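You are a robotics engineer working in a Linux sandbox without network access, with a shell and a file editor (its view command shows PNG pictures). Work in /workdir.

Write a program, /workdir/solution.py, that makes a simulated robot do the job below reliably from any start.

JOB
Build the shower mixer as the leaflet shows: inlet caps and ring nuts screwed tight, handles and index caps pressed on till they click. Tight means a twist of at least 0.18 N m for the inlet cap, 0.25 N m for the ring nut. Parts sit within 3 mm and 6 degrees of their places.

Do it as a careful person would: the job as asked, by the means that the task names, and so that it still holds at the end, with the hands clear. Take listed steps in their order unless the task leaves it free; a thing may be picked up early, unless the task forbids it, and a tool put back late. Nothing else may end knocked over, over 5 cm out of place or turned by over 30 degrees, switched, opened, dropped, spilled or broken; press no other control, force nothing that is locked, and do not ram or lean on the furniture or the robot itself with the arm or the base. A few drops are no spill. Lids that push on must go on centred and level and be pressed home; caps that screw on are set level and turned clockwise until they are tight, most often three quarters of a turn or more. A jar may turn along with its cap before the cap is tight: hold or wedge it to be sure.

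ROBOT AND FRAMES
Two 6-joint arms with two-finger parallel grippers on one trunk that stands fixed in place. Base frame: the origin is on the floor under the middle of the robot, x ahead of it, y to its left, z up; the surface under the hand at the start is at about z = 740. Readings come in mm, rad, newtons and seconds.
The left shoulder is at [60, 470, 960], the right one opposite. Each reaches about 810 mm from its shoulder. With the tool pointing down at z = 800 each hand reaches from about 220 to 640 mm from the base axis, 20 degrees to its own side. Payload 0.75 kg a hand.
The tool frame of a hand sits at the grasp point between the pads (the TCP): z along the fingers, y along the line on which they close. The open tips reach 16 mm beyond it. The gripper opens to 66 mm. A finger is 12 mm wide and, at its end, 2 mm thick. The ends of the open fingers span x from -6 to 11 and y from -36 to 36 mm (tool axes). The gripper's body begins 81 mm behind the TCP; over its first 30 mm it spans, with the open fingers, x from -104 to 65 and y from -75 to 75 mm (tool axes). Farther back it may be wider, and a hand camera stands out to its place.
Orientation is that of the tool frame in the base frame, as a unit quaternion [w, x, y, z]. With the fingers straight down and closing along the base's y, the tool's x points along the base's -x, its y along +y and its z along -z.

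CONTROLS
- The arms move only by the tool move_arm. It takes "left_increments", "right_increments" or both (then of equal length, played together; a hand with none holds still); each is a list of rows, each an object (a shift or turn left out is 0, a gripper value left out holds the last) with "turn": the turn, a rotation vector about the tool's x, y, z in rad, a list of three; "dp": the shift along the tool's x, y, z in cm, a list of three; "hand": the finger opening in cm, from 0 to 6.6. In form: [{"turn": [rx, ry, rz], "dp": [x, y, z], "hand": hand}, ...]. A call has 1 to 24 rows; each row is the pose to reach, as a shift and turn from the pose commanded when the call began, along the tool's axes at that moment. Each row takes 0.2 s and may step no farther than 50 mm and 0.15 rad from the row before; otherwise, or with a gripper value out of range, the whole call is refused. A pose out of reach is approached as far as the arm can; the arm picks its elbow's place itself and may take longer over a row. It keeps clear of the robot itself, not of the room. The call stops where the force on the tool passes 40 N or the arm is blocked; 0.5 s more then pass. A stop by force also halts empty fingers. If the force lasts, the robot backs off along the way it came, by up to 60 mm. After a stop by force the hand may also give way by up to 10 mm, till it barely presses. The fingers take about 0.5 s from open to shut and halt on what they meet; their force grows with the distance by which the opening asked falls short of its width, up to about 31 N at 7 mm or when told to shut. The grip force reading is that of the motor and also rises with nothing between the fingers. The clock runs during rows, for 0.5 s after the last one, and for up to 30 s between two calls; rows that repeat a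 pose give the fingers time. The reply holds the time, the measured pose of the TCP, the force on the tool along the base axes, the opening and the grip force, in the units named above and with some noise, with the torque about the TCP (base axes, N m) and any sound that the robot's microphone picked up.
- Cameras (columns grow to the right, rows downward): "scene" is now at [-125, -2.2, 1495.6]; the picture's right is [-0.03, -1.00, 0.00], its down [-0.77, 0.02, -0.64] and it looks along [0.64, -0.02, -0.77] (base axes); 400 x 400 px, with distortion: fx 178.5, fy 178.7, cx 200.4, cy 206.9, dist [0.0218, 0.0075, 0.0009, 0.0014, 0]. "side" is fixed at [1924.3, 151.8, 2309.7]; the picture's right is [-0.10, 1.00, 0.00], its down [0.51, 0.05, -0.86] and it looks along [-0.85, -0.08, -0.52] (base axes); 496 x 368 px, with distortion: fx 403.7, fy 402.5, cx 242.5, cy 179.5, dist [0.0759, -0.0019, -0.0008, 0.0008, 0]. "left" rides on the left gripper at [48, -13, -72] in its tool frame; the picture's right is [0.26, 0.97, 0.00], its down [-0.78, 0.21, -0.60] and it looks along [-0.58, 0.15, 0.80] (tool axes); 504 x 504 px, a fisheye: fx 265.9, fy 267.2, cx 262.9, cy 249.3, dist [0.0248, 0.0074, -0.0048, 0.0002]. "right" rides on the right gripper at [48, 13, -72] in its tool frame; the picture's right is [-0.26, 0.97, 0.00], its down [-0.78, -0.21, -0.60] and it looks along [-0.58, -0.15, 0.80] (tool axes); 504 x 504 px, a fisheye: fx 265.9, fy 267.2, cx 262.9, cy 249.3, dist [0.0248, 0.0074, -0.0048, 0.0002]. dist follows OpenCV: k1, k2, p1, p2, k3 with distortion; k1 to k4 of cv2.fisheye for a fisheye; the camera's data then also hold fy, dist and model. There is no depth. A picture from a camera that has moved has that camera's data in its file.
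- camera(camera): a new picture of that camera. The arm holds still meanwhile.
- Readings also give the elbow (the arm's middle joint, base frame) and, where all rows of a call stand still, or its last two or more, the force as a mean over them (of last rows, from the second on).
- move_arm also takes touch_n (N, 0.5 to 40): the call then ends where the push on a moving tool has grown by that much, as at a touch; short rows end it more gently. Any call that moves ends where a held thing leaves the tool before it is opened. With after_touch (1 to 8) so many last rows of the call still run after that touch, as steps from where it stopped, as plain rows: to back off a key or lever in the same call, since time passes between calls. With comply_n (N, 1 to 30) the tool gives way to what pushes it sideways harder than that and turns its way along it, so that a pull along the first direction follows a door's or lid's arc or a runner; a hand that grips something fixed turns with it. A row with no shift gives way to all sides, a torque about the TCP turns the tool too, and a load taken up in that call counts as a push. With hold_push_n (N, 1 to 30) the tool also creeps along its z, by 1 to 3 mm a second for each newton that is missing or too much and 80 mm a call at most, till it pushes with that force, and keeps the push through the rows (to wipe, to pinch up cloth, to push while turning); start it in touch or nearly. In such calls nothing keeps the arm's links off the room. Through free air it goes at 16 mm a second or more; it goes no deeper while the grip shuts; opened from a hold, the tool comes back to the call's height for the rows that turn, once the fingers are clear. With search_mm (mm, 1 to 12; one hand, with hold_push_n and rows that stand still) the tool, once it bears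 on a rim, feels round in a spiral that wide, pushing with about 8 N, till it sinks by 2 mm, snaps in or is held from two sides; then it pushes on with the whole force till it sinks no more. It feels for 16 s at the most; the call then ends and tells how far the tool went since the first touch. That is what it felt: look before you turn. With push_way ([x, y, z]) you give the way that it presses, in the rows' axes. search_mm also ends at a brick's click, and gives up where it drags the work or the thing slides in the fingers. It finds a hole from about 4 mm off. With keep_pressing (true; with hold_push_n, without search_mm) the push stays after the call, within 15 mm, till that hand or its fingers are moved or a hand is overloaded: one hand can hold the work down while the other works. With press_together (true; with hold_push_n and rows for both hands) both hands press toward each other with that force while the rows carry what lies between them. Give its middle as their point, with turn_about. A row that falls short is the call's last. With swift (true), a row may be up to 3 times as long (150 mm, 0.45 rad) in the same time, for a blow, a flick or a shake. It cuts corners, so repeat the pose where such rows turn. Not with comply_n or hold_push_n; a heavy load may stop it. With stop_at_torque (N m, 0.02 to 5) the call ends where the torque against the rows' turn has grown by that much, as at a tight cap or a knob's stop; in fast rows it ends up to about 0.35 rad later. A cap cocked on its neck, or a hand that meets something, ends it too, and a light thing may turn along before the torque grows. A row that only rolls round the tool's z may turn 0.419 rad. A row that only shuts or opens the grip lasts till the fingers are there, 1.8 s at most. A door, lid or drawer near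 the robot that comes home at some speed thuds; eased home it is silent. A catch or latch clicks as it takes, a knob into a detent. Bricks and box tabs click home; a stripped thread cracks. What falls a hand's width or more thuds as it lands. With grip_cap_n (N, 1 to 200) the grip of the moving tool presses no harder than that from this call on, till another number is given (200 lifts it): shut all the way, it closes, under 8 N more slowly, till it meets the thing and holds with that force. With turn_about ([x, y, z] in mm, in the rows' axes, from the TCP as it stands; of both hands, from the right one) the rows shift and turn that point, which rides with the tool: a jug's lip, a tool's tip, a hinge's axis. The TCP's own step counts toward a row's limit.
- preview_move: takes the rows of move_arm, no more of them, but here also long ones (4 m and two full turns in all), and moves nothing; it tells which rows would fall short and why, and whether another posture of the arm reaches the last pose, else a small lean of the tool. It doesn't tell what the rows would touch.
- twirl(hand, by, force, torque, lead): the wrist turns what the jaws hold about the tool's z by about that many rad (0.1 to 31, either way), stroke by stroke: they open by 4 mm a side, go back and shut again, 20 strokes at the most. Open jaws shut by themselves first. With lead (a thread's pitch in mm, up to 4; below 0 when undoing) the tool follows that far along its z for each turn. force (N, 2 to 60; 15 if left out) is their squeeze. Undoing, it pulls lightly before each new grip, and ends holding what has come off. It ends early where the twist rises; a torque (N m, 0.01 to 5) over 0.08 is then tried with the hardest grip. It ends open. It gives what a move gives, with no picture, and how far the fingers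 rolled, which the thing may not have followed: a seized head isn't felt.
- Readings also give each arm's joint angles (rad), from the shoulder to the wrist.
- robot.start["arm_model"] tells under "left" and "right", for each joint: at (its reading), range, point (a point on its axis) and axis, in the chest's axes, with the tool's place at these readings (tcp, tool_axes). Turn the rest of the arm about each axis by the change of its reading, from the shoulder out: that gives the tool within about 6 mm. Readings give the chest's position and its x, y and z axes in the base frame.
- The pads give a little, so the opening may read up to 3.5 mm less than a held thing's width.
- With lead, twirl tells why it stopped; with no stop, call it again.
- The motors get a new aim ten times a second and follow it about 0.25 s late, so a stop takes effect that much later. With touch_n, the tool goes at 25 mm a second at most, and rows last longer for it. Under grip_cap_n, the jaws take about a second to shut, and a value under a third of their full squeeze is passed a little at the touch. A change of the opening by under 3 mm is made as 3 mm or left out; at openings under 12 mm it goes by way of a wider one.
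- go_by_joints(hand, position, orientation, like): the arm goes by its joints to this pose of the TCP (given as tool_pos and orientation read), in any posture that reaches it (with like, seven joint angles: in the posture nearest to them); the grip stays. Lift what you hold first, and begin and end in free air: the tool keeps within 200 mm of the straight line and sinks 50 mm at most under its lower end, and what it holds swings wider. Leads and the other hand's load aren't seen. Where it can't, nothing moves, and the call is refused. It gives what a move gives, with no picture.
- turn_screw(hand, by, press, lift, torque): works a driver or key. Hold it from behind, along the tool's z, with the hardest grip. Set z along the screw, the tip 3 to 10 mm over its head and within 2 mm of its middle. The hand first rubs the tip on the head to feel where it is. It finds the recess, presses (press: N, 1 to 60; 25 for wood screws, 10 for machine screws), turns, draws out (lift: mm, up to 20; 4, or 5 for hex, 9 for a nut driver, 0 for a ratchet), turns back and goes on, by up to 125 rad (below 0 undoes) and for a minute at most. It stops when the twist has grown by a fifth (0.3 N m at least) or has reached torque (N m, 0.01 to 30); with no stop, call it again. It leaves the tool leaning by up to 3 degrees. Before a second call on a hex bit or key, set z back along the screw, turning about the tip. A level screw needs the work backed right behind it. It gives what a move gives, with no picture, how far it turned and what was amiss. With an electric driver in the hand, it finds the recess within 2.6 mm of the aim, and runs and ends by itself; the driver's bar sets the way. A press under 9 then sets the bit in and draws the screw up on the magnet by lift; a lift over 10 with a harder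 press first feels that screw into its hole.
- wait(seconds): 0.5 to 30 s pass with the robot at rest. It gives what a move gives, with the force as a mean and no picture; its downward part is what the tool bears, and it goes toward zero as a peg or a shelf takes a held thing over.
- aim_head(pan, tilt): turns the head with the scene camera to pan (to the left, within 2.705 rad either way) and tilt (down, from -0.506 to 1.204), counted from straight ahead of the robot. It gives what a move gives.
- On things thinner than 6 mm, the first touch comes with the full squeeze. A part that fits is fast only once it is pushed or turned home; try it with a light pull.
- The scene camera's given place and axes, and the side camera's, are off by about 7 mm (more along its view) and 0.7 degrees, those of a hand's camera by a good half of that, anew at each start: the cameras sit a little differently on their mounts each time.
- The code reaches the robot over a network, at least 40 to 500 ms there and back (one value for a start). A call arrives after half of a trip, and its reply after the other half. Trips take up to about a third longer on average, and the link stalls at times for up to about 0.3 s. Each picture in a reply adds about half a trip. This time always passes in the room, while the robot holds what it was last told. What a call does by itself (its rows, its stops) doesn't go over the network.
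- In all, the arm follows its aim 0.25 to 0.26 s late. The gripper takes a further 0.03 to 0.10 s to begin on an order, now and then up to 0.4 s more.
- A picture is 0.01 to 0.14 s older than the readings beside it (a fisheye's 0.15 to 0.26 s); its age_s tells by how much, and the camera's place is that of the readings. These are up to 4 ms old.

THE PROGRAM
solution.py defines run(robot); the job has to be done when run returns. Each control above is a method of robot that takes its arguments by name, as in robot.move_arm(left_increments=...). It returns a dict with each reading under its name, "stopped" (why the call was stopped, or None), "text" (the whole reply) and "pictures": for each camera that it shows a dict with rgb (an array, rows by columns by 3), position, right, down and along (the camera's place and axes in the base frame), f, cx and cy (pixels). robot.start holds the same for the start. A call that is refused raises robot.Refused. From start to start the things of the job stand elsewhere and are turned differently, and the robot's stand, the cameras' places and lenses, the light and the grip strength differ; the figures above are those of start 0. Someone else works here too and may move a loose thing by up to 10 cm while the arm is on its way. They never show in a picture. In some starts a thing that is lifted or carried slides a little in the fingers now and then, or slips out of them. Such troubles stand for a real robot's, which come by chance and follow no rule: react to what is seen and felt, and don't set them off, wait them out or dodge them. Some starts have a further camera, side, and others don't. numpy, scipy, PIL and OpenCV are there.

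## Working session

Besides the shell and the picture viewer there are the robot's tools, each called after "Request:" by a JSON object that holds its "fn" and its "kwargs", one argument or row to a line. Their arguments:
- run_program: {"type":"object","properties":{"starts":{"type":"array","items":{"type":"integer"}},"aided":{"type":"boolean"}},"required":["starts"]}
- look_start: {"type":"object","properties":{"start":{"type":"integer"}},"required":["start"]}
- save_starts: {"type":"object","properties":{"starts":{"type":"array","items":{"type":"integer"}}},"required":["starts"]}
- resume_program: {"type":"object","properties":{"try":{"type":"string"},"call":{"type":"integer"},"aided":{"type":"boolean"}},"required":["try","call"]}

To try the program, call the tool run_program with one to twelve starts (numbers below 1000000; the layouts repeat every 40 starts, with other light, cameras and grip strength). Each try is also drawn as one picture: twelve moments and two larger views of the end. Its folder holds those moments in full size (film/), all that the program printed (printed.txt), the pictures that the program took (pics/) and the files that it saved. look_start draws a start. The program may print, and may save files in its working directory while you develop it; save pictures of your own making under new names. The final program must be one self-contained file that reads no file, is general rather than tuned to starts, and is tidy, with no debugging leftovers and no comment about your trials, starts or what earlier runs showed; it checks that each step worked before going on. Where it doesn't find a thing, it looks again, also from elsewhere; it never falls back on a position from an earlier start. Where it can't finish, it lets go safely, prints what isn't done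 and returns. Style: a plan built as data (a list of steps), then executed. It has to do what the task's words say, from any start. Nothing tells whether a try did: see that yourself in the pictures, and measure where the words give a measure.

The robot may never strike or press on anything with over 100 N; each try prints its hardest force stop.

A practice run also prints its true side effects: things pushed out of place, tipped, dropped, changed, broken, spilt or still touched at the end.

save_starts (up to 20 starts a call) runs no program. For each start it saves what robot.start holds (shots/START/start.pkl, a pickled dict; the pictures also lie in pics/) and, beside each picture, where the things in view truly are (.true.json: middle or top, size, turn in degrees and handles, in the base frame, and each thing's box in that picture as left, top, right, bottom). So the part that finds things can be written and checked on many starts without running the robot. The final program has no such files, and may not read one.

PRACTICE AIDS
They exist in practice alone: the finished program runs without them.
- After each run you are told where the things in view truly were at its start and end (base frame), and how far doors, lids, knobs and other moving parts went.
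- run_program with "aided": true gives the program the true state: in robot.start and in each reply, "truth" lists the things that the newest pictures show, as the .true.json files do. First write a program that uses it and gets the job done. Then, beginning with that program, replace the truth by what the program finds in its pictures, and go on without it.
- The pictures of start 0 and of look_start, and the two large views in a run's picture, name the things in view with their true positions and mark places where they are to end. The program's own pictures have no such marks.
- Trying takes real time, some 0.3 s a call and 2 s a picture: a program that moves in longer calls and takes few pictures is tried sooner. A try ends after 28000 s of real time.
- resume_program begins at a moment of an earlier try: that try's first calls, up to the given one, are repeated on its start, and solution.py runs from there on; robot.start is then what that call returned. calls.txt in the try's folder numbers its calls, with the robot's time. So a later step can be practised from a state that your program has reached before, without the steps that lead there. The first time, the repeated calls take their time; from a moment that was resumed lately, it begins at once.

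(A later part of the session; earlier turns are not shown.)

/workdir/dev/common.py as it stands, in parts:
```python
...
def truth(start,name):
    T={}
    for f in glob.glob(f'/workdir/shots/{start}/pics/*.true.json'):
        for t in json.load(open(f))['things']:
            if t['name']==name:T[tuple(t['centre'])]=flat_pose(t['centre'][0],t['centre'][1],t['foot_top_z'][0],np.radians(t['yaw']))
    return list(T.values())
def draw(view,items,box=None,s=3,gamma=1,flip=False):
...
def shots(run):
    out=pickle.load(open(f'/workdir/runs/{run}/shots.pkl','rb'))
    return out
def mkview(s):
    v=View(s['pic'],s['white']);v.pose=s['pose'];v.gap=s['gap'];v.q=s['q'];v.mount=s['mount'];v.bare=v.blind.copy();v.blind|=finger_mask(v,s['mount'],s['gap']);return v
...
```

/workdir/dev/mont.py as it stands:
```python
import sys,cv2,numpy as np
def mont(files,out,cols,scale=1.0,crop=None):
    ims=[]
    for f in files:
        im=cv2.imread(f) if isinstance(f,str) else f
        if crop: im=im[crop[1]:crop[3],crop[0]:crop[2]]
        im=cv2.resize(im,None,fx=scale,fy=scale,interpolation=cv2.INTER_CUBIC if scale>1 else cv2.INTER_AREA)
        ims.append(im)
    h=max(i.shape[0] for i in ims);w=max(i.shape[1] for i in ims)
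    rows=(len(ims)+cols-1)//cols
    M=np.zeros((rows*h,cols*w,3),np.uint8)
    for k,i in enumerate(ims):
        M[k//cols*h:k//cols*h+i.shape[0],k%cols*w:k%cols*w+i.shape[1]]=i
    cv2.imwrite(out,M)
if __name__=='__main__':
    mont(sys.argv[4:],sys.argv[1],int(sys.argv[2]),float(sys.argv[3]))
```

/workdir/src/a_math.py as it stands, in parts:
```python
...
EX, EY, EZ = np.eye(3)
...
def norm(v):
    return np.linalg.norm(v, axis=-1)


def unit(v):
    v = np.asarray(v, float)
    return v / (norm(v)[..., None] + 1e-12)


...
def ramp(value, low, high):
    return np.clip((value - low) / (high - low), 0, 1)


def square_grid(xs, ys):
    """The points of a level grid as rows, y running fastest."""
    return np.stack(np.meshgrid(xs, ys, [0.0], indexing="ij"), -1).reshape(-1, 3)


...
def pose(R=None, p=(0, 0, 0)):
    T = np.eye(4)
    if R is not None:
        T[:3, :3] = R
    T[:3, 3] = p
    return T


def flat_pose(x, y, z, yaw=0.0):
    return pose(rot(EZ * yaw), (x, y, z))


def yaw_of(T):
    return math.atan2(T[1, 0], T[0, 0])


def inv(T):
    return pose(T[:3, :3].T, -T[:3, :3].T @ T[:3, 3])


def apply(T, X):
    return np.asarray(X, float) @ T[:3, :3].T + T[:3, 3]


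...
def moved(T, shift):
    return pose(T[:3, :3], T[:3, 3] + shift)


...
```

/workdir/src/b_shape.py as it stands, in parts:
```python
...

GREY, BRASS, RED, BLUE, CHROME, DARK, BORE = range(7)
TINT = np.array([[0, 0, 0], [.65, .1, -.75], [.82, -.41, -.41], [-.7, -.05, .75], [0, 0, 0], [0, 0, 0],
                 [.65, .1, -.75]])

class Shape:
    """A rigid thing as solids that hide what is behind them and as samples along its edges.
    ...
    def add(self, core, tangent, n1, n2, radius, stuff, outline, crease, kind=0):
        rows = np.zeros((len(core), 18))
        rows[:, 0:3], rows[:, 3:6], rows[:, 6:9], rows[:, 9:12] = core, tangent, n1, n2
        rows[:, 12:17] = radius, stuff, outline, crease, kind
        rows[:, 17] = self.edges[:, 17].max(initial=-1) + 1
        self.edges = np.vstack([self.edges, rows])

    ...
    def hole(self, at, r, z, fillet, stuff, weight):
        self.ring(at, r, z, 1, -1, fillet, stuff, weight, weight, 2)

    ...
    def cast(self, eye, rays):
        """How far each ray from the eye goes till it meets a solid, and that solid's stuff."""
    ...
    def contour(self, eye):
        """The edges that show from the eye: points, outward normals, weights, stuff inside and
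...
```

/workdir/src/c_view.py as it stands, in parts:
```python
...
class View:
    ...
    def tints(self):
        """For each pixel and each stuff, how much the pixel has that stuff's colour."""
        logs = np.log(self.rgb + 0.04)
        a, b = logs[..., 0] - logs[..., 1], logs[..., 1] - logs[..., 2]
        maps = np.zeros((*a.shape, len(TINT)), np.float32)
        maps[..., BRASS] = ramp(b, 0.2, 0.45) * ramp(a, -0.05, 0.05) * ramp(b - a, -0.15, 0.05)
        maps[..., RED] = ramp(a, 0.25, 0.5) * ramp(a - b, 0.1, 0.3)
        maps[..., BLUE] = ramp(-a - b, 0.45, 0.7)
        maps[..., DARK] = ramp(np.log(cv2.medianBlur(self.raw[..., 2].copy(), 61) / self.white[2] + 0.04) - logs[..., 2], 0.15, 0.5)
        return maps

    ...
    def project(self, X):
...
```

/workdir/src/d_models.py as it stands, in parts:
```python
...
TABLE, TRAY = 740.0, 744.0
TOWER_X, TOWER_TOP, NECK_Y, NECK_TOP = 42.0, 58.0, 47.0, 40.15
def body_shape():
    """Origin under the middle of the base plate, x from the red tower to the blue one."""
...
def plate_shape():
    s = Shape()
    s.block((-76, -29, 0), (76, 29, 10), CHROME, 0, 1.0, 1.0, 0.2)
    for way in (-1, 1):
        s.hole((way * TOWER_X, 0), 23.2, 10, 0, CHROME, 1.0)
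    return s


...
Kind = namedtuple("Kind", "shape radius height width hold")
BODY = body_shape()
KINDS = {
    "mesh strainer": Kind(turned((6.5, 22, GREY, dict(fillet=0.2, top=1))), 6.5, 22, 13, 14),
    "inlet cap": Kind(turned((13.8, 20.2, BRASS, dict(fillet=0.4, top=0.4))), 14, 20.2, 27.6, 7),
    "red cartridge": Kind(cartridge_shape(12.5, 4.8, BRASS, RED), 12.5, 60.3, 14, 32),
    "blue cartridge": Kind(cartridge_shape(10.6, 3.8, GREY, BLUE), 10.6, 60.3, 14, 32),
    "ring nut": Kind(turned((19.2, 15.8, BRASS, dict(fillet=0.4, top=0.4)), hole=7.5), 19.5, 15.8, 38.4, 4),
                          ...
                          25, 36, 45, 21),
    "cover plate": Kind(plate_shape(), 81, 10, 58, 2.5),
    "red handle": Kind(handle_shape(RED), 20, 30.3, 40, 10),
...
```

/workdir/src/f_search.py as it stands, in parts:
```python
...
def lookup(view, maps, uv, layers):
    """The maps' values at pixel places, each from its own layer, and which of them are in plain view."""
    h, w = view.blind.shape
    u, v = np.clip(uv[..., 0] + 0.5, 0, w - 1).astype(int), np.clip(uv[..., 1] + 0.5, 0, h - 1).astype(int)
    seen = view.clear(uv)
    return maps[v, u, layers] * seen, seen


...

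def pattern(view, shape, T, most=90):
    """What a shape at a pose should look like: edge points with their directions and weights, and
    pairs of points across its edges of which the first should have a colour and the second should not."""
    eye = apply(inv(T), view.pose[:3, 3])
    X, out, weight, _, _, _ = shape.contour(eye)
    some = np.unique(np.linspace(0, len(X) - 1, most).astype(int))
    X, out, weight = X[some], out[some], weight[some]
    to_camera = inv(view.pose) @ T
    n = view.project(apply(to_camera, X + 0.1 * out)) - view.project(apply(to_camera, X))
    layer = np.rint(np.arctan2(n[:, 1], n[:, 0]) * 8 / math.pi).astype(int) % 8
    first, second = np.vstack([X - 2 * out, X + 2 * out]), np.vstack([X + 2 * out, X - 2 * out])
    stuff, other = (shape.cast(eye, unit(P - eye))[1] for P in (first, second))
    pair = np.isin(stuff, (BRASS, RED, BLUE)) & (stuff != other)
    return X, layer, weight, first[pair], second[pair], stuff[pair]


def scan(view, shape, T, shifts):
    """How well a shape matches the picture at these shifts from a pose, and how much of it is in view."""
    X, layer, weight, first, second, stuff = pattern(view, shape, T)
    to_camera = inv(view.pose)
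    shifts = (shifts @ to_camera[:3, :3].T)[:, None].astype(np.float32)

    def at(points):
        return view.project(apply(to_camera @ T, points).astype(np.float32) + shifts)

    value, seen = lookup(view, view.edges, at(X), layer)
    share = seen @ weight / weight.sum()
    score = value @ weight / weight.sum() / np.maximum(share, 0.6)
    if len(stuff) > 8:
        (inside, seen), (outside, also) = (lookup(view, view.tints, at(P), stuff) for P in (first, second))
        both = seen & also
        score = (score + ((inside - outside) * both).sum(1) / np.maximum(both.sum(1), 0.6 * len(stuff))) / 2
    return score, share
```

```bash
cd /workdir; grep -n "call " runs/016_start30/log.txt | cut -c1-260 | head -20; sed -n 280,286p runs/016_start30/calls.txt; cd dev; cat > k5.py <<'E'
from common import *
for run,a,b in (('016_start30',278,287),('016_start21',244,285),('016_start8',212,240)):
  P=pickle.load(open(f'/workdir/runs/{run}/plays.pkl','rb'))
  for p in P:
    if p['side']=='left' and a<p['call']<b:
        print(p['call'],p['tag'][:6],'S' if p['stopped'] else ' ',((p['aim']-p['q'])*1000).round().astype(int),(p['q']*1000).round().astype(int),p['tool'][:3,3].round(1),p['F'].round().astype(int),p['gap'])
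  print()
E
python3 k5.py
```

```text
79:   call 233 move_arm {'stop_at_torque': 0.15} | stopped in row 9 (left hand): the torque grew by the amount asked; the commanded pose is now the measured one
180:   call 458 move_arm {'hold_push_n': 26, 'push_way': [0.25539008234620175, 0.09877281015372637, 0.9617795162162355]} | heard: snap
191:   call 488 move_arm {} | stopped in row 5 (right hand): the held thing left the tool; the commanded pose is now the measured one
207:   call 515 move_arm {'hold_push_n': 26, 'push_way': [0.1514212507515865, 0.10599865298266464, 0.9827695001302638]} | stops so far: 1, the hardest at 40 N / stopped in row 8 (right hand): the force on the tool passed its limit at 40 N (the readings are fro
209:   call 517 move_arm {} | stops so far: 1, the hardest at 40 N
210:   call 518 move_arm {} | stops so far: 1, the hardest at 40 N
211:   call 519 move_arm {} | stops so far: 1, the hardest at 40 N
213:   call 521 wait {'seconds': 0.5} | stops so far: 1, the hardest at 40 N
280 474.6 s move_arm
281 476.1 s move_arm
282 478.2 s move_arm
283 478.4 s camera
284 483.3 s move_arm
285 483.5 s camera
286 485.2 s move_arm
279 K4   [  1  -8  -7  -1 -10 -26] [1039  871 1036  -17 1268  -23] [338.9  -3.3 809. ] [  6 -10   3] 37.6
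280 K4   [  0 -15   1  -2  -1  -3] [1040  871 1036  -19 1269  -21] [338.9  -3.2 809. ] [ 2 -4 -3] 37.6
281 K4   [  0 -14   0  -2  -1 -19] [1040  871 1037  -19 1269   -5] [338.9  -3.1 809.2] [ 3 -4 -2] 52.6
282 K4   [  1 -24 -11   2   7 -16] [1039  810 1005  -30 1356    6] [340.8  -1.6 851.8] [ 1  0 -6] 52.6
284 done   [  4  37 -59 -13  23 -11] [ 315  781 1139   -9 1030   41] [609.6 290.1 834.7] [-5  2  3] 65.7
286 find r   [  7  41 -70 -15  24 -12] [ 313  866 1129    3  920   35] [620.8 285.7 793.8] [-13   3   2] 54.8

245 K1   [ -1 -15  -1   1  -2 -12] [1133  769 1231   63 1161  239] [281.2  -3.9 808.2] [ 0 -2 -5] 38.0
246 K1   [ -1  -7  -2   1  -1 -14] [1133  768 1232   62 1161  240] [281.2  -3.8 808.2] [ 2 -4 -2] 38.0
247 K1   [ -1   1  -2   1  -1 -15] [1133  768 1231   63 1160  241] [281.2  -3.9 808.1] [ 3 -4  2] 38.0
248 K1   [  0   9  -2   1   0 -15] [1133  768 1232   63 1159  241] [281.3  -3.9 808.1] [ 1 -2  3] 38.0
249 K1   [ -1  -7  -2   1  -1 -16] [1133  768 1232   62 1161  243] [281.2  -3.8 808.2] [-3  5 -6] 38.0
250 K2   [ -1  -7 -14   1  -1 -16] [1133  768 1231   63 1161  243] [281.2  -3.9 808.2] [-1  2 -3] 38.0
251 K2   [ -1  -6  -2   1   0 -16] [1133  768 1232   63 1159  243] [281.2  -3.9 808.2] [ 4 -7 -1] 38.0
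252 K2   [ -1  -6   9   1   0 -17] [1133  768 1232   63 1160  244] [281.2  -3.9 808.2] [ 2 -5 -1] 38.0
253 K2   [ -1  -2  13   2  10 -19] [1133  764 1241   62 1150  246] [281.3  -3.7 808.1] [ 10 -21   2] 38.0
254 K2   [  0  -2 -11   1   9 -19] [1133  763 1240   63 1150  246] [281.2  -3.7 808.2] [-1  5 -5] 38.0
255 K3   [ -2  -2 -11 -15   9 -24] [1134  763 1241   58 1150  251] [281.1  -3.7 808.2] [-6  9 -7] 38.0
256 K3   [ -2  -3  -9   5   8 -24] [1134  764 1239   58 1152  251] [281.1  -3.8 808.3] [ 1 -1 -2] 38.0
257 K3   [  1  -2  -9  16   7 -19] [1131  764 1239   68 1153  246] [281.2  -3.7 808.4] [-3  8 -4] 38.0
258 K3   [  7  -2  -9  20   6 -16] [1125  763 1239   83 1154  243] [281.3  -3.4 808.7] [ 0  5 -2] 38.0
259 K3   [  3  -2  -8  -7   4 -27] [1130  764 1238   70 1156  253] [281.3  -3.4 808.9] [-5 11 -6] 38.0
260 K4   [  1  -2  -8  -2 -15 -30] [1131  764 1237   66 1154  257] [281.4  -3.8 808.9] [ 2 -3  6] 38.0
261 K4   [  1  -2  -8  -3   5 -30] [1131  763 1238   66 1155  257] [281.3  -3.6 808.9] [-3  6 -2] 38.0
262 K4   [  0  -2  -8  -1  17 -23] [1133  764 1238   64 1163  250] [280.3  -2.4 808.8] [-2  3 -8] 38.0
263 K4   [ -1  -3  -7  -1  17 -14] [1133  764 1237   65 1183  241] [278.3   0.9 809. ] [-1  1 -7] 38.0
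264 K4   [ -1  -3  -7  -1 -22 -16] [1133  764 1236   64 1182  242] [278.4   0.6 808.9] [0 2 6] 38.0
265 K4   [ 0 -6 -3 -1  0 -6] [1134  764 1236   63 1182  248] [278.4   0.8 808.9] [ 1 -1 -2] 38.0
266 K4   [  0  -6  -3  -1   0 -21] [1134  764 1237   63 1182  263] [278.4   0.8 809. ] [ 1 -3 -1] 51.9
267 K4   [  0 -23 -15   0  10 -29] [1136  701 1207   59 1268  288] [278.1   0.3 850. ] [ 0  2 -6] 51.9
269 done   [  6  46 -72 -17  35  -7] [ 362  830 1119   81  738   55] [648.1 244.2 829.9] [ 4 -2  4] 66.1
270 done   [  6  46 -73 -17  36  -7] [ 362  830 1120   81  738   55] [648.  244.3 829.5] [ 3 -1  4] 66.1
272 find r   [  4  44 -87 -14  35 -11] [ 362  918 1134   80  565   58] [659.9 240.2 785.1] [-13   4   3] 55.1
273 find r   [  4  42 -80 -11  31 -11] [ 362  941 1128   76  553   58] [660.  241.  773.5] [-14   6   2] 55.1
274 find r   [  4  56 -76  -7  32 -13] [ 362  970 1114   73  520   59] [664.3 239.7 763.5] [-16   6  11] 55.1
275 find r   [  5  57 -86 -14  36  -7] [ 361  998 1066   86  516   33] [673.7 235.2 763.7] [-15   6  10] 55.1
276 find r   [  6  52 -80 -17  48   1] [ 360 1003 1054   95  527   24] [674.4 234.7 763.7] [-14   4   8] 55.1
277 find r   [  5  52 -79 -12  46  -9] [ 362 1003 1044   80  559   37] [672.3 236.  763.8] [-14   4   4] 55.1
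278 find r   [  5  50 -75 -11  43  -9] [ 361 1004 1041   80  563   37] [672.6 236.2 763.7] [-12   4   8] 0.0
279 find r   [  6   1 -82  -9  35 -11] [ 357  833 1085   84  700   56] [664.  241.  844.6] [-2  1 -6] 0.0
281 bring    [ -4  22  -7  27   0 -49] [ 979  450 1762   54  416   75] [352.4  34.5 851.1] [ 0 -2  4] 0.0
283 bring  S [ -4  72  -5  59 -18 -71] [ 982  460 1783   30  342   89] [354.9  31.4 846. ] [-3  4  4] 0.0

213 screw   [ 1  7  0 -1 -1 -4] [1058  934  930  -47 1286  899] [338.3 -19.7 807.8] [-10  16   1] 38.0
214 screw S [    6   -40    23    -3   -14 -1077] [1061  940  918  -47 1291   82] [337.2 -22.3 807.6] [  7 -12   5] 37.7
216 screw   [  0   1  -2   0   2 -33] [1061  939  920  -47 1288   89] [337.2 -22.3 807.6] [  8 -14   5] 37.7
218 screw   [  0   1  -2   0   2 -56] [1061  939  920  -47 1288   87] [337.1 -22.3 807.7] [-2  4  0] 37.7
220 screw   [  0   1  -2   0   1 -61] [1062  939  919  -47 1290   68] [337.  -22.2 807.7] [-7 13  0] 37.7
222 screw   [  0   1  -2   0   3 -58] [1062  939  920  -47 1288   40] [337.1 -22.5 807.6] [  5 -10   2] 37.7
225 screw   [  0 -10  -2  -1   2  -6] [1063  939  920  -49 1289   42] [336.9 -22.4 807.7] [ 0  0 -1] 37.7
226 K0   [ -6  -9  -5   0   5 -12] [1063  937  923  -51 1285   47] [336.9 -22.4 807.7] [ 10 -18   1] 37.7
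227 K0   [  0  -8  -6   0   6 -15] [1063  937  924  -51 1285   51] [336.9 -22.3 807.7] [ 4 -9  0] 37.7
228 K0   [  6  -8  -6   0   6 -17] [1063  937  924  -51 1284   53] [336.9 -22.4 807.7] [ 2 -3  0] 37.7
229 K0   [ 11  -8  -5   1   2 -22] [1063  937  923  -52 1288   58] [336.8 -22.  808.1] [-7 17 -3] 37.7
230 K0   [  0  -8  -5   0   4 -22] [1063  937  924  -51 1287   58] [337.  -22.  807.8] [  6 -10   0] 37.7
231 K1   [  0 -16  -5   0   4 -23] [1063  937  924  -51 1287   59] [336.9 -22.  807.8] [ 1 -2 -2] 37.7
232 K1   [  0  -5 -12   1  11 -25] [1063  934  930  -52 1279   61] [337.  -22.  807.7] [ 10 -16   3] 37.7
233 K1   [  0   3 -12   1  11 -25] [1063  934  930  -52 1279   61] [337.  -22.  807.7] [  7 -13   2] 37.7
234 K1   [  0  11 -11   0  10 -25] [1063  934  930  -51 1281   61] [337.  -22.  807.9] [-4  9  0] 37.7
235 K1   [  0  -6 -10   0   8 -27] [1063  934  928  -51 1283   63] [336.9 -21.9 807.9] [-5 10 -3] 37.7
236 K2   [  0  -6 -21   0   7 -27] [1063  935  927  -51 1283   63] [337.  -22.  807.8] [-2  4 -1] 37.7
237 K2   [  0  -6  -9   0   7 -27] [1063  935  927  -51 1283   63] [337.  -21.9 807.8] [0 1 0] 37.7
238 K2   [  0  -3  -3   0  12 -27] [1062  932  934  -51 1279   63] [337.  -21.4 807.7] [-3  8 -3] 37.7
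239 K2   [  1  -4  10   0   9 -27] [1062  932  932  -51 1281   63] [337.  -21.1 807.8] [ 5 -7  0] 37.7
```

```bash
cd /workdir/dev; cat > o1.py <<'E'
from common import *
ims=[]
for run in ('016_start3','016_start21','016_start30'):
    for s in shots(run):
        if s['tag']=='over':
            v=mkview(s);im=draw(v,[],(20,0,500,400),0.8);ims.append(im)
mont(ims,'m.png',4)
import collections
D=collections.defaultdict(list)
for st in range(40):
    for n in ['mixer body','cartridge tray','trim tray']+list(KINDS):
        for T in truth(st,n):D[n].append([*T[:2,3],np.degrees(yaw_of(T))])
for n,v in D.items():print(n,len(v),np.min(v,0),np.max(v,0))
E
python3 o1.py
```

```text
mixer body 40 [ 455.  -66. -167.] [607. 110. 167.]
mesh strainer 68 [454. 263. -97.] [515. 506. -89.]
inlet cap 80 [446. 146. -97.] [515. 396. -89.]
red cartridge 40 [ 496.  215. -161.] [626. 466. 180.]
blue cartridge 40 [ 499.  205. -180.] [609. 472. 178.]
ring nut 80 [608. 189. -97.] [675. 466. -89.]
chrome sleeve 80 [ 516. -466. -100.] [605. -99. -79.]
cover plate 40 [ 610. -381. -100.] [ 688. -185.  -79.]
red handle 40 [ 449. -346. -100.] [ 527. -137.  -79.]
blue handle 40 [ 447. -426. -100.] [ 528. -217.  -79.]
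red index cap 40 [ 413. -289. -100.] [499. -78. -79.]
blue index cap 40 [ 410. -485. -100.] [ 500. -274.  -79.]
trim tray 8 [ 523. -355. -100.] [ 583. -253.  -92.]
cartridge tray 4 [540. 245. -94.] [550. 339. -89.]
```

View /workdir/dev/m.png

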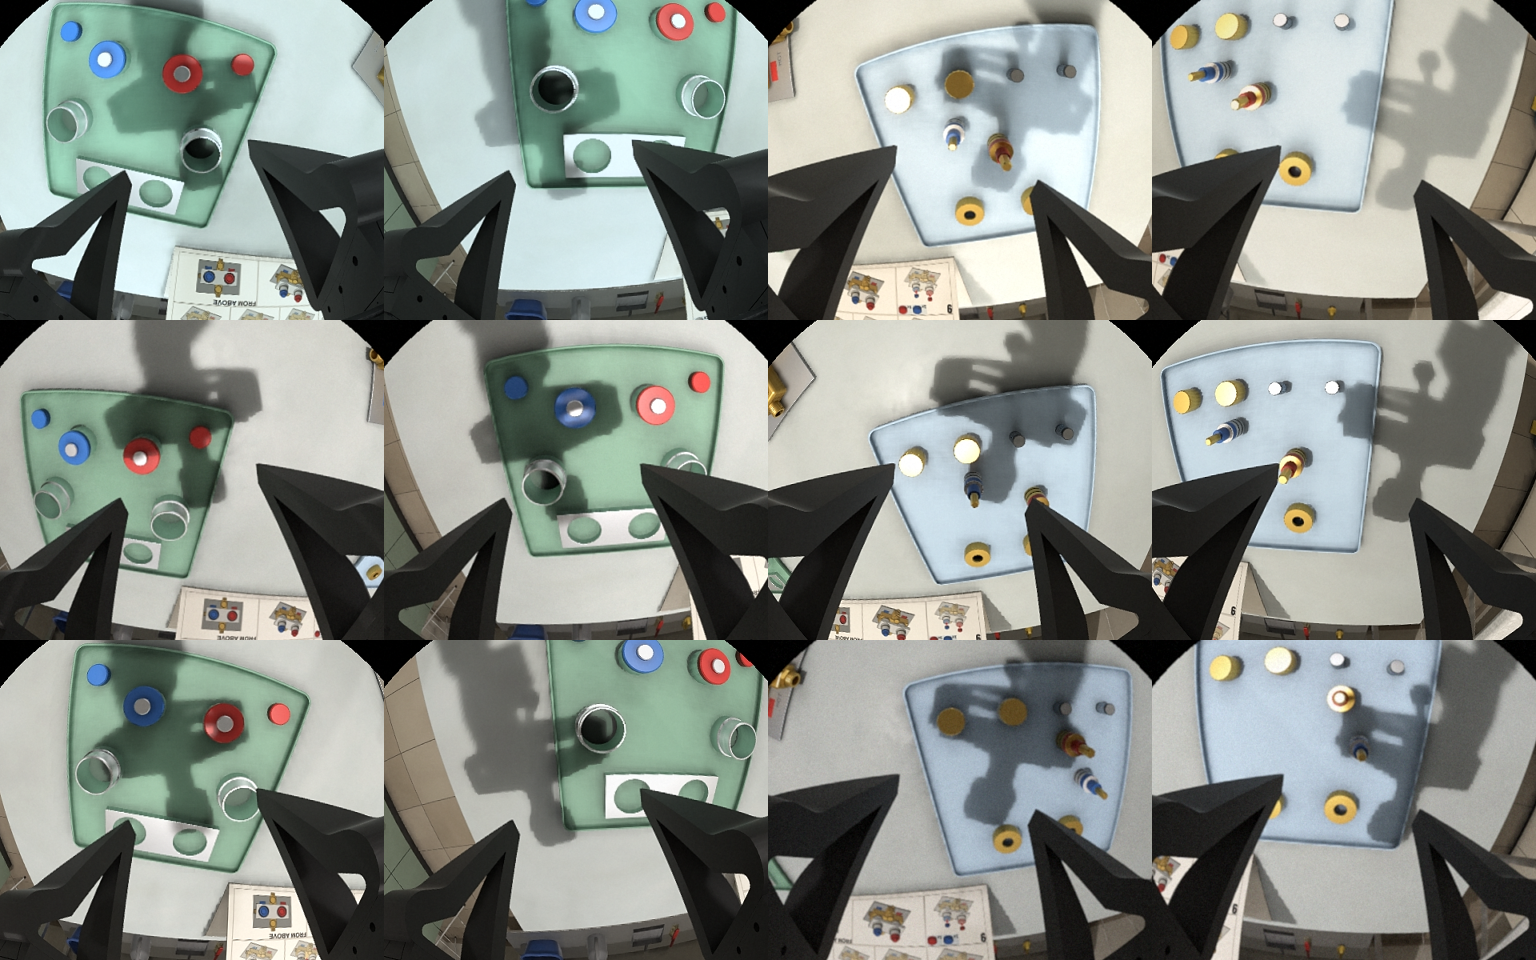

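```bash
cd /workdir/dev; cat >> ../src/f_search.py <<'E'


Sighting = namedtuple("Sighting", "score name pose")
TILE = square_grid(*[np.arange(-29, 30, 2.0)] * 2)


def sweep(view, shape, centres):
    """The places on the tiles round these centres where a round shape matches best, as (score, place)."""
    found = []
    for centre in centres:
        score = scan(view, shape, pose(None, centre), TILE, 24)
        shifts = TILE[np.argsort(-score)[:60]]
        score = scan(view, shape, pose(None, centre), shifts)
        while score.max() > 0.3:
            best = shifts[score.argmax()]
            found.append((score.max(), centre + best))
            score[norm(shifts - best) < 12] = 0
    return sorted(found, key=lambda pair: -pair[0])


def pin_down(view, name, T, span=3.0):
    """The best match of a part within a small span of a pose."""
    shifts = square_grid(*[np.arange(-span, span + 0.1, 1.0)] * 2)
    turns = np.arange(-3, 4) * span / 150 if name == "cover plate" else [0.0]
    found = []
    for turn in turns:
        guess = T @ flat_pose(0, 0, 0, turn)
        score = scan(view, KINDS[name].shape, guess, shifts)
        found.append(Sighting(score.max(), name, moved(guess, shifts[score.argmax()])))
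    return max(found, key=lambda s: s.score)


def spot_parts(view, names):
    """The parts of these kinds that stand in a picture, each place explained by its best match only."""
    centres = square_grid(np.arange(230, 780, 60.0), np.arange(-630, 631, 60.0)) + EZ * TRAY
    seen = apply(inv(view.pose), centres)
    centres = centres[(norm(seen) < 480) & (unit(seen)[:, 2] > 0.5)]
    found = []
    for name in names:
        if name != "cover plate":
            found += [pin_down(view, name, pose(None, at)) for _, at in sweep(view, KINDS[name].shape, centres)[:8]]
            continue
        for _, at in sweep(view, PLATE_HOLE, centres)[:6]:
            turned_round = [flat_pose(*at, yaw) @ flat_pose(TOWER_X, 0, 0) for yaw in np.arange(0, 6.28, 0.05)]
            best = max(turned_round, key=lambda T: scan(view, KINDS[name].shape, T, np.zeros((1, 3)))[0])
            found.append(pin_down(view, name, best))
    return apart(found)


def footprint(sighting):
    """Discs that cover a part as seen from above, as rows of x, y and radius."""
    along = (-47, 0, 47) if sighting.name == "cover plate" else (0,)
    return np.array([(*apply(sighting.pose, (x, 0, 0))[:2], KINDS[sighting.name].radius) for x in along])


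def apart(sightings):
    """The sightings, best first, without those that stand where a better one does."""
    kept = []
    for s in sorted(sightings, key=lambda s: -s.score):
        a = footprint(s)[:, None]
        if not any((norm(a[..., :2] - b[:, :2]) < a[..., 2] + b[:, 2] - 2).any() for b in map(footprint, kept)):
            kept.append(s)
    return kept
E
python3 - <<'E'
import re
p='/workdir/src/f_search.py';s=open(p).read()
s=s.replace('''def scan(view, shape, T, shifts):
    """How well a shape matches the picture at these shifts from a pose, and how much of it is in view."""
    X, layer, weight, first, second, stuff = pattern(view, shape, T)''','''def scan(view, shape, T, shifts, most=90):
    """How well a shape matches the picture at these shifts from a pose."""
    X, layer, weight, first, second, stuff = pattern(view, shape, T, most)''').replace("    return score, share\n","    return score\n").replace("def pattern(view, shape, T, most=90):","def pattern(view, shape, T, most):").replace("if len(stuff) > 8:","if len(stuff) > most / 10:")
open(p,'w').write(s)
p='/workdir/src/d_models.py';s=open(p).read()
s=s.replace("Kind(plate_shape(), 81, 10, 58, 2.5)","Kind(plate_shape(), 29, 10, 58, 2.5)").replace("BODY = body_shape()\n","BODY = body_shape()\nPLATE_HOLE = Shape()\nPLATE_HOLE.hole((0, 0), 23.2, 10, 0, CHROME, 1.0)\n")
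open(p,'w').write(s)
E
cat > o2.py <<'E'
from common import *
NAMES={'left':list(KINDS)[:5],'right':list(KINDS)[5:]}
for run in sys.argv[1:]:
    for s in shots(run):
        if s['tag']=='over':
            v=mkview(s);t=time.time();F=spot_parts(v,NAMES[s['side']]);dt=time.time()-t
            T=[x for x in s['truth'] if x['name'] in NAMES[s['side']]];out=[];used=set()
            for f in F:
                d=[norm(f.pose[:2,3]-x['centre'][:2]) for x in T];k=int(np.argmin(d));ok=d[k]<38 and T[k]['name']==f.name and k not in used
                if ok:used.add(k)
                nm=''.join(w[:2] for w in f.name.split())
                if ok or f.score>0.4:out.append(('' if ok else '!')+'%s %.2f'%(nm,f.score)+('' if ok else '(%s %d)'%(T[k]['name'][:5],d[k])))
            print(run[4:],s['side'][0],'%.1fs'%dt,' '.join(out),'MISS',[T[k]['name'] for k in range(len(T)) if k not in used])
E
python3 o2.py 016_start3 016_start21 016_start30 016_start8 014_start16
```

```text
start3 r 2.7s reha 0.99 reinca 0.99 blinca 0.98 copl 0.97 blha 0.97 chsl 0.90 chsl 0.90 !reinca 0.76(cover 283) !chsl 0.72(cover 214) !chsl 0.68(chrom 327) !blinca 0.63(cover 248) MISS []
start3 r 2.3s copl 0.99 reha 0.98 chsl 0.97 chsl 0.96 blha 0.80 blinca 0.40 MISS ['red index cap']
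start3 l 2.0s inca 0.98 mest 0.93 !mest 0.92(blue  14) rinu 0.90 mest 0.86 !mest 0.83(red c 15) !mest 0.79(red c 26) !mest 0.75(ring  179) !mest 0.69(ring  210) !inca 0.69(ring  12) inca 0.49 MISS ['red cartridge', 'blue cartridge', 'ring nut']
start3 l 1.5s mest 0.93 rinu 0.88 !mest 0.88(red c 20) mest 0.85 !mest 0.81(blue  24) blca 0.73 !mest 0.71(blue  37) inca 0.65 !inca 0.45(ring  6) MISS ['red cartridge', 'inlet cap', 'ring nut']
start21 r 2.5s blinca 0.99 reinca 0.98 reha 0.97 blha 0.97 chsl 0.93 chsl 0.87 copl 0.76 !chsl 0.61(cover 226) !chsl 0.55(chrom 313) MISS []
start21 r 2.2s reinca 0.99 blinca 0.97 reha 0.96 copl 0.95 chsl 0.91 blha 0.85 chsl 0.71 MISS []
start21 l 2.0s mest 0.93 mest 0.93 rinu 0.91 !mest 0.87(blue  22) !mest 0.75(mesh  61) !mest 0.66(red c 23) !mest 0.62(inlet 178) !inca 0.53(ring  11) inca 0.52 inca 0.52 reca 0.33 MISS ['blue cartridge', 'ring nut']
start21 l 1.7s mest 0.98 mest 0.92 !mest 0.91(red c 17) rinu 0.91 inca 0.87 !mest 0.86(blue  11) !mest 0.76(blue  25) inca 0.57 blca 0.42 MISS ['red cartridge', 'ring nut']
start30 r 2.7s reinca 0.99 blinca 0.98 reha 0.98 chsl 0.97 copl 0.97 blha 0.97 chsl 0.92 !reinca 0.71(chrom 299) !chsl 0.67(chrom 224) !blinca 0.58(chrom 272) MISS []
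start30 r 2.3s copl 0.99 chsl 0.97 chsl 0.95 blha 0.83 !reinca 0.69(red h 32) MISS ['red handle', 'red index cap', 'blue index cap']
start30 l 2.0s inca 0.96 mest 0.94 inca 0.88 !mest 0.87(blue  22) rinu 0.83 mest 0.82 !mest 0.81(inlet 22) reca 0.76 !mest 0.76(ring  220) !mest 0.75(ring  278) !mest 0.75(red c 28) !mest 0.74(ring  198) !inca 0.70(ring  2) blca 0.66 MISS ['ring nut']
start30 l 1.6s !mest 0.99(red c 6) !mest 0.94(blue  13) mest 0.89 rinu 0.87 mest 0.87 !mest 0.74(blue  18) inca 0.71 !inca 0.52(ring  6) inca 0.50 MISS ['red cartridge', 'blue cartridge', 'ring nut']
start8 r 2.6s reinca 0.99 reha 0.98 blha 0.96 chsl 0.94 copl 0.92 chsl 0.87 !reinca 0.81(chrom 284) !chsl 0.72(chrom 222) !chsl 0.68(chrom 333) !blinca 0.66(cover 256) MISS ['blue index cap']
start8 r 2.1s copl 0.99 chsl 0.98 blha 0.98 reha 0.97 chsl 0.95 blinca 0.89 reinca 0.60 MISS []
start8 l 1.9s !mest 0.91(red c 7) !mest 0.90(blue  14) rinu 0.86 mest 0.84 mest 0.81 rinu 0.79 !mest 0.77(ring  205) !mest 0.72(ring  144) !mest 0.68(ring  176) inca 0.52 !inca 0.43(ring  266) MISS ['red cartridge', 'blue cartridge', 'inlet cap']
start8 l 1.5s mest 0.92 mest 0.87 !mest 0.86(blue  25) !mest 0.86(red c 33) !mest 0.80(red c 20) rinu 0.79 !mest 0.75(blue  42) blca 0.73 MISS ['red cartridge', 'inlet cap', 'inlet cap', 'ring nut']
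start16 r 2.5s blinca 0.99 copl 0.98 reha 0.98 reinca 0.96 chsl 0.94 blha 0.79 !chsl 0.65(chrom 196) chsl 0.63 MISS []
start16 r 2.1s blha 0.96 chsl 0.93 chsl 0.91 blinca 0.81 !reinca 0.72(red h 27) MISS ['cover plate', 'red handle', 'red index cap']
start16 l 1.9s mest 0.97 mest 0.95 inca 0.95 !mest 0.90(blue  12) inca 0.84 !mest 0.80(red c 15) !mest 0.79(ring  294) !mest 0.77(inlet 276) !mest 0.77(blue  26) reca 0.73 blca 0.71 rinu 0.67 !inca 0.60(ring  12) !rinu 0.41(ring  317) MISS ['ring nut']
start16 l 1.5s mest 0.94 !mest 0.92(blue  4) !mest 0.91(red c 4) !mest 0.85(red c 15) rinu 0.84 mest 0.81 rinu 0.72 inca 0.48 inca 0.44 MISS ['red cartridge', 'blue cartridge']
```

```bash
cd /workdir/dev; python3 - <<'E'
p='/workdir/src/f_search.py';s=open(p).read()
a=s.index("def pattern(");b=s.index("Sighting = ")
s=s[:a]+'''def pattern(view, shape, T, most):
    """What a shape at a pose should look like: edge points with their directions and weights, and
    pairs of points across its edges with the stuff that should show at each."""
    eye = apply(inv(T), view.pose[:3, 3])
    X, out, weight, _, _, _ = shape.contour(eye)
    some = np.unique(np.linspace(0, len(X) - 1, most).astype(int))
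    X, out, weight = X[some], out[some], weight[some]
    to_camera = inv(view.pose) @ T
    n = view.project(apply(to_camera, X + 0.1 * out)) - view.project(apply(to_camera, X))
    layer = np.rint(np.arctan2(n[:, 1], n[:, 0]) * 8 / math.pi).astype(int) % 8
    pairs = np.stack([np.vstack([X - 2 * out, X + 2 * out]), np.vstack([X + 2 * out, X - 2 * out])])
    return X, layer, weight, pairs, np.array([shape.cast(eye, unit(P - eye))[1] for P in pairs])


def scan(view, shape, T, shifts, most=90):
    """How well a shape matches the picture at these shifts from a pose."""
    X, layer, weight, pairs, stuff = pattern(view, shape, T, most)
    to_camera = inv(view.pose)
    shifts = (shifts @ to_camera[:3, :3].T)[:, None].astype(np.float32)

    def at(points):
        return view.project(apply(to_camera @ T, points).astype(np.float32) + shifts)

    value, seen = lookup(view, view.edges, at(X), layer)
    score = value @ weight / np.maximum(seen @ weight, 0.6 * weight.sum())
    coloured, grey = np.isin(stuff[0], (BRASS, RED, BLUE)) & (stuff[0] != stuff[1]), stuff[0] == GREY
    if coloured.sum() > most / 10:
        uv, colour = at(pairs[0, coloured]), stuff[0, coloured]
        inside, seen = lookup(view, view.tints, uv, colour)
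        inside = np.maximum(inside, lookup(view, view.tints, uv, GLARE)[0] * (colour == BRASS))
        outside, also = lookup(view, view.tints, at(pairs[1, coloured]), colour)
        both = seen & also
        score = (score + ((inside - outside) * both).sum(1) / np.maximum(both.sum(1), 0.6 * len(colour))) / 2
    elif grey.any():
        score = score * lookup(view, view.tints, at(pairs[0, grey]), GREY)[0].mean(1)
    return score


'''+s[b:]
s=s.replace("np.arange(230, 780, 60.0)","np.arange(230, 720, 60.0)")
s=s.replace('''    return apart(found)
''','''    kept = []
    for s in apart(found):
        ray = unit(s.pose[:3, 3] + EZ * KINDS[s.name].height * 0.7 - view.pose[:3, 3] + square_grid([-4, 4], [-4, 4]))
        hidden = [KINDS[k.name].shape.cast(apply(inv(k.pose), view.pose[:3, 3]), ray @ k.pose[:3, :3])[1] for k in kept]
        if s.score > 0.45 and (s.name != "mesh strainer" or np.max(hidden, initial=-1) < 0):
            kept.append(s)
    return kept
''').replace("for s in sorted(sightings, key=lambda s: -s.score):","for s in sorted(sightings, key=lambda s: -s.score * (0.6 if s.name == \"mesh strainer\" else 1)):")
open(p,'w').write(s)
p='/workdir/src/b_shape.py';s=open(p).read()
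s=s.replace("GREY, BRASS, RED, BLUE, CHROME, DARK, BORE = range(7)","GREY, BRASS, RED, BLUE, CHROME, DARK, BORE, GLARE = range(8)").replace("[.65, .1, -.75]])","[.65, .1, -.75], [0, 0, 0]])")
open(p,'w').write(s)
p='/workdir/src/c_view.py';s=open(p).read()
a=s.index("        maps[..., DARK]");b=s.index("        return maps")
s=s[:a]+"        maps[..., GREY] = 1 - maps.max(-1)\n        maps[..., GLARE] = ramp(self.raw[..., :2].min(-1), 230.0, 248.0)\n"+s[b:]
open(p,'w').write(s)
E
sed -i "s/if s\['tag'\]=='over':/if s['tag']=='over' and s['side']=='left':/" o2.py
python3 o2.py 016_start3 016_start21 016_start30 016_start8 014_start16 008_start0
```

```text
start3 l 2.0s inca 0.98 rinu 0.90 inca 0.86 reca 0.73 !inca 0.69(ring  12) !inca 0.59(ring  87) mest 0.93 !inca 0.56(ring  86) !rinu 0.56(ring  96) blca 0.55 mest 0.86 !mest 0.55(inlet 17) MISS ['ring nut']
start3 l 1.5s rinu 0.88 blca 0.73 inca 0.68 reca 0.66 mest 0.93 mest 0.85 !inca 0.45(ring  6) MISS ['inlet cap', 'ring nut']
start21 l 2.0s rinu 0.91 inca 0.89 inca 0.85 blca 0.69 !inca 0.66(red c 17) mest 0.93 mest 0.93 !inca 0.53(ring  11) !mest 0.75(mesh  61) !mest 0.68(mesh  22) !mest 0.61(mesh  50) MISS ['red cartridge', 'ring nut']
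start21 l 1.6s rinu 0.91 inca 0.88 inca 0.87 reca 0.77 blca 0.72 mest 0.98 mest 0.92 !inca 0.49(red c 23) !mest 0.55(ring  102) MISS ['ring nut']
start30 l 2.2s inca 0.96 inca 0.88 rinu 0.83 reca 0.76 !inca 0.70(ring  2) blca 0.66 mest 0.94 mest 0.82 !mest 0.81(inlet 22) !mest 0.58(inlet 15) !mest 0.55(red c 25) !mest 0.54(inlet 43) MISS ['ring nut']
start30 l 1.7s !inca 0.93(red c 5) rinu 0.87 inca 0.79 inca 0.75 blca 0.55 mest 0.89 mest 0.87 !inca 0.52(ring  6) !mest 0.74(blue  18) MISS ['red cartridge', 'ring nut']
start8 l 2.1s inca 0.86 rinu 0.86 inca 0.83 reca 0.82 rinu 0.79 blca 0.65 !inca 0.59(ring  81) !inca 0.57(ring  204) !rinu 0.56(ring  86) !rinu 0.56(ring  193) mest 0.84 mest 0.81 !mest 0.71(ring  144) !mest 0.65(red c 18) !mest 0.65(ring  146) MISS []
start8 l 1.5s rinu 0.79 reca 0.75 blca 0.73 !inca 0.57(ring  87) !inca 0.56(ring  82) !rinu 0.55(ring  90) mest 0.65 mest 0.57 MISS ['inlet cap', 'inlet cap', 'ring nut']
start16 l 1.9s inca 0.95 inca 0.84 reca 0.73 blca 0.71 rinu 0.67 !inca 0.60(ring  12) mest 0.97 mest 0.95 !rinu 0.54(inlet 93) !rinu 0.52(inlet 111) !mest 0.66(inlet 88) !mest 0.55(inlet 36) !mest 0.51(inlet 55) MISS ['ring nut']
start16 l 1.4s inca 0.90 rinu 0.84 inca 0.82 rinu 0.79 reca 0.70 blca 0.67 mest 0.94 mest 0.81 !inca 0.48(inlet 63) !mest 0.76(mesh  30) !mest 0.59(mesh  33) !mest 0.56(mesh  12) !mest 0.53(mesh  32) MISS []
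start0 l 2.3s !inca 0.70(ring  3) !inca 0.69(ring  2) inca 0.69 inca 0.64 reca 0.60 mest 0.91 mest 0.90 !rinu 0.52(inlet 295) !rinu 0.51(inlet 247) blca 0.51 !mest 0.54(inlet 21) !mest 0.51(inlet 91) MISS ['ring nut', 'ring nut']
start0 l 1.9s inca 0.83 inca 0.81 rinu 0.81 rinu 0.75 reca 0.65 !rinu 0.55(inlet 208) blca 0.54 mest 0.88 mest 0.70 !mest 0.50(mesh  29) !mest 0.47(ring  128) MISS []
```

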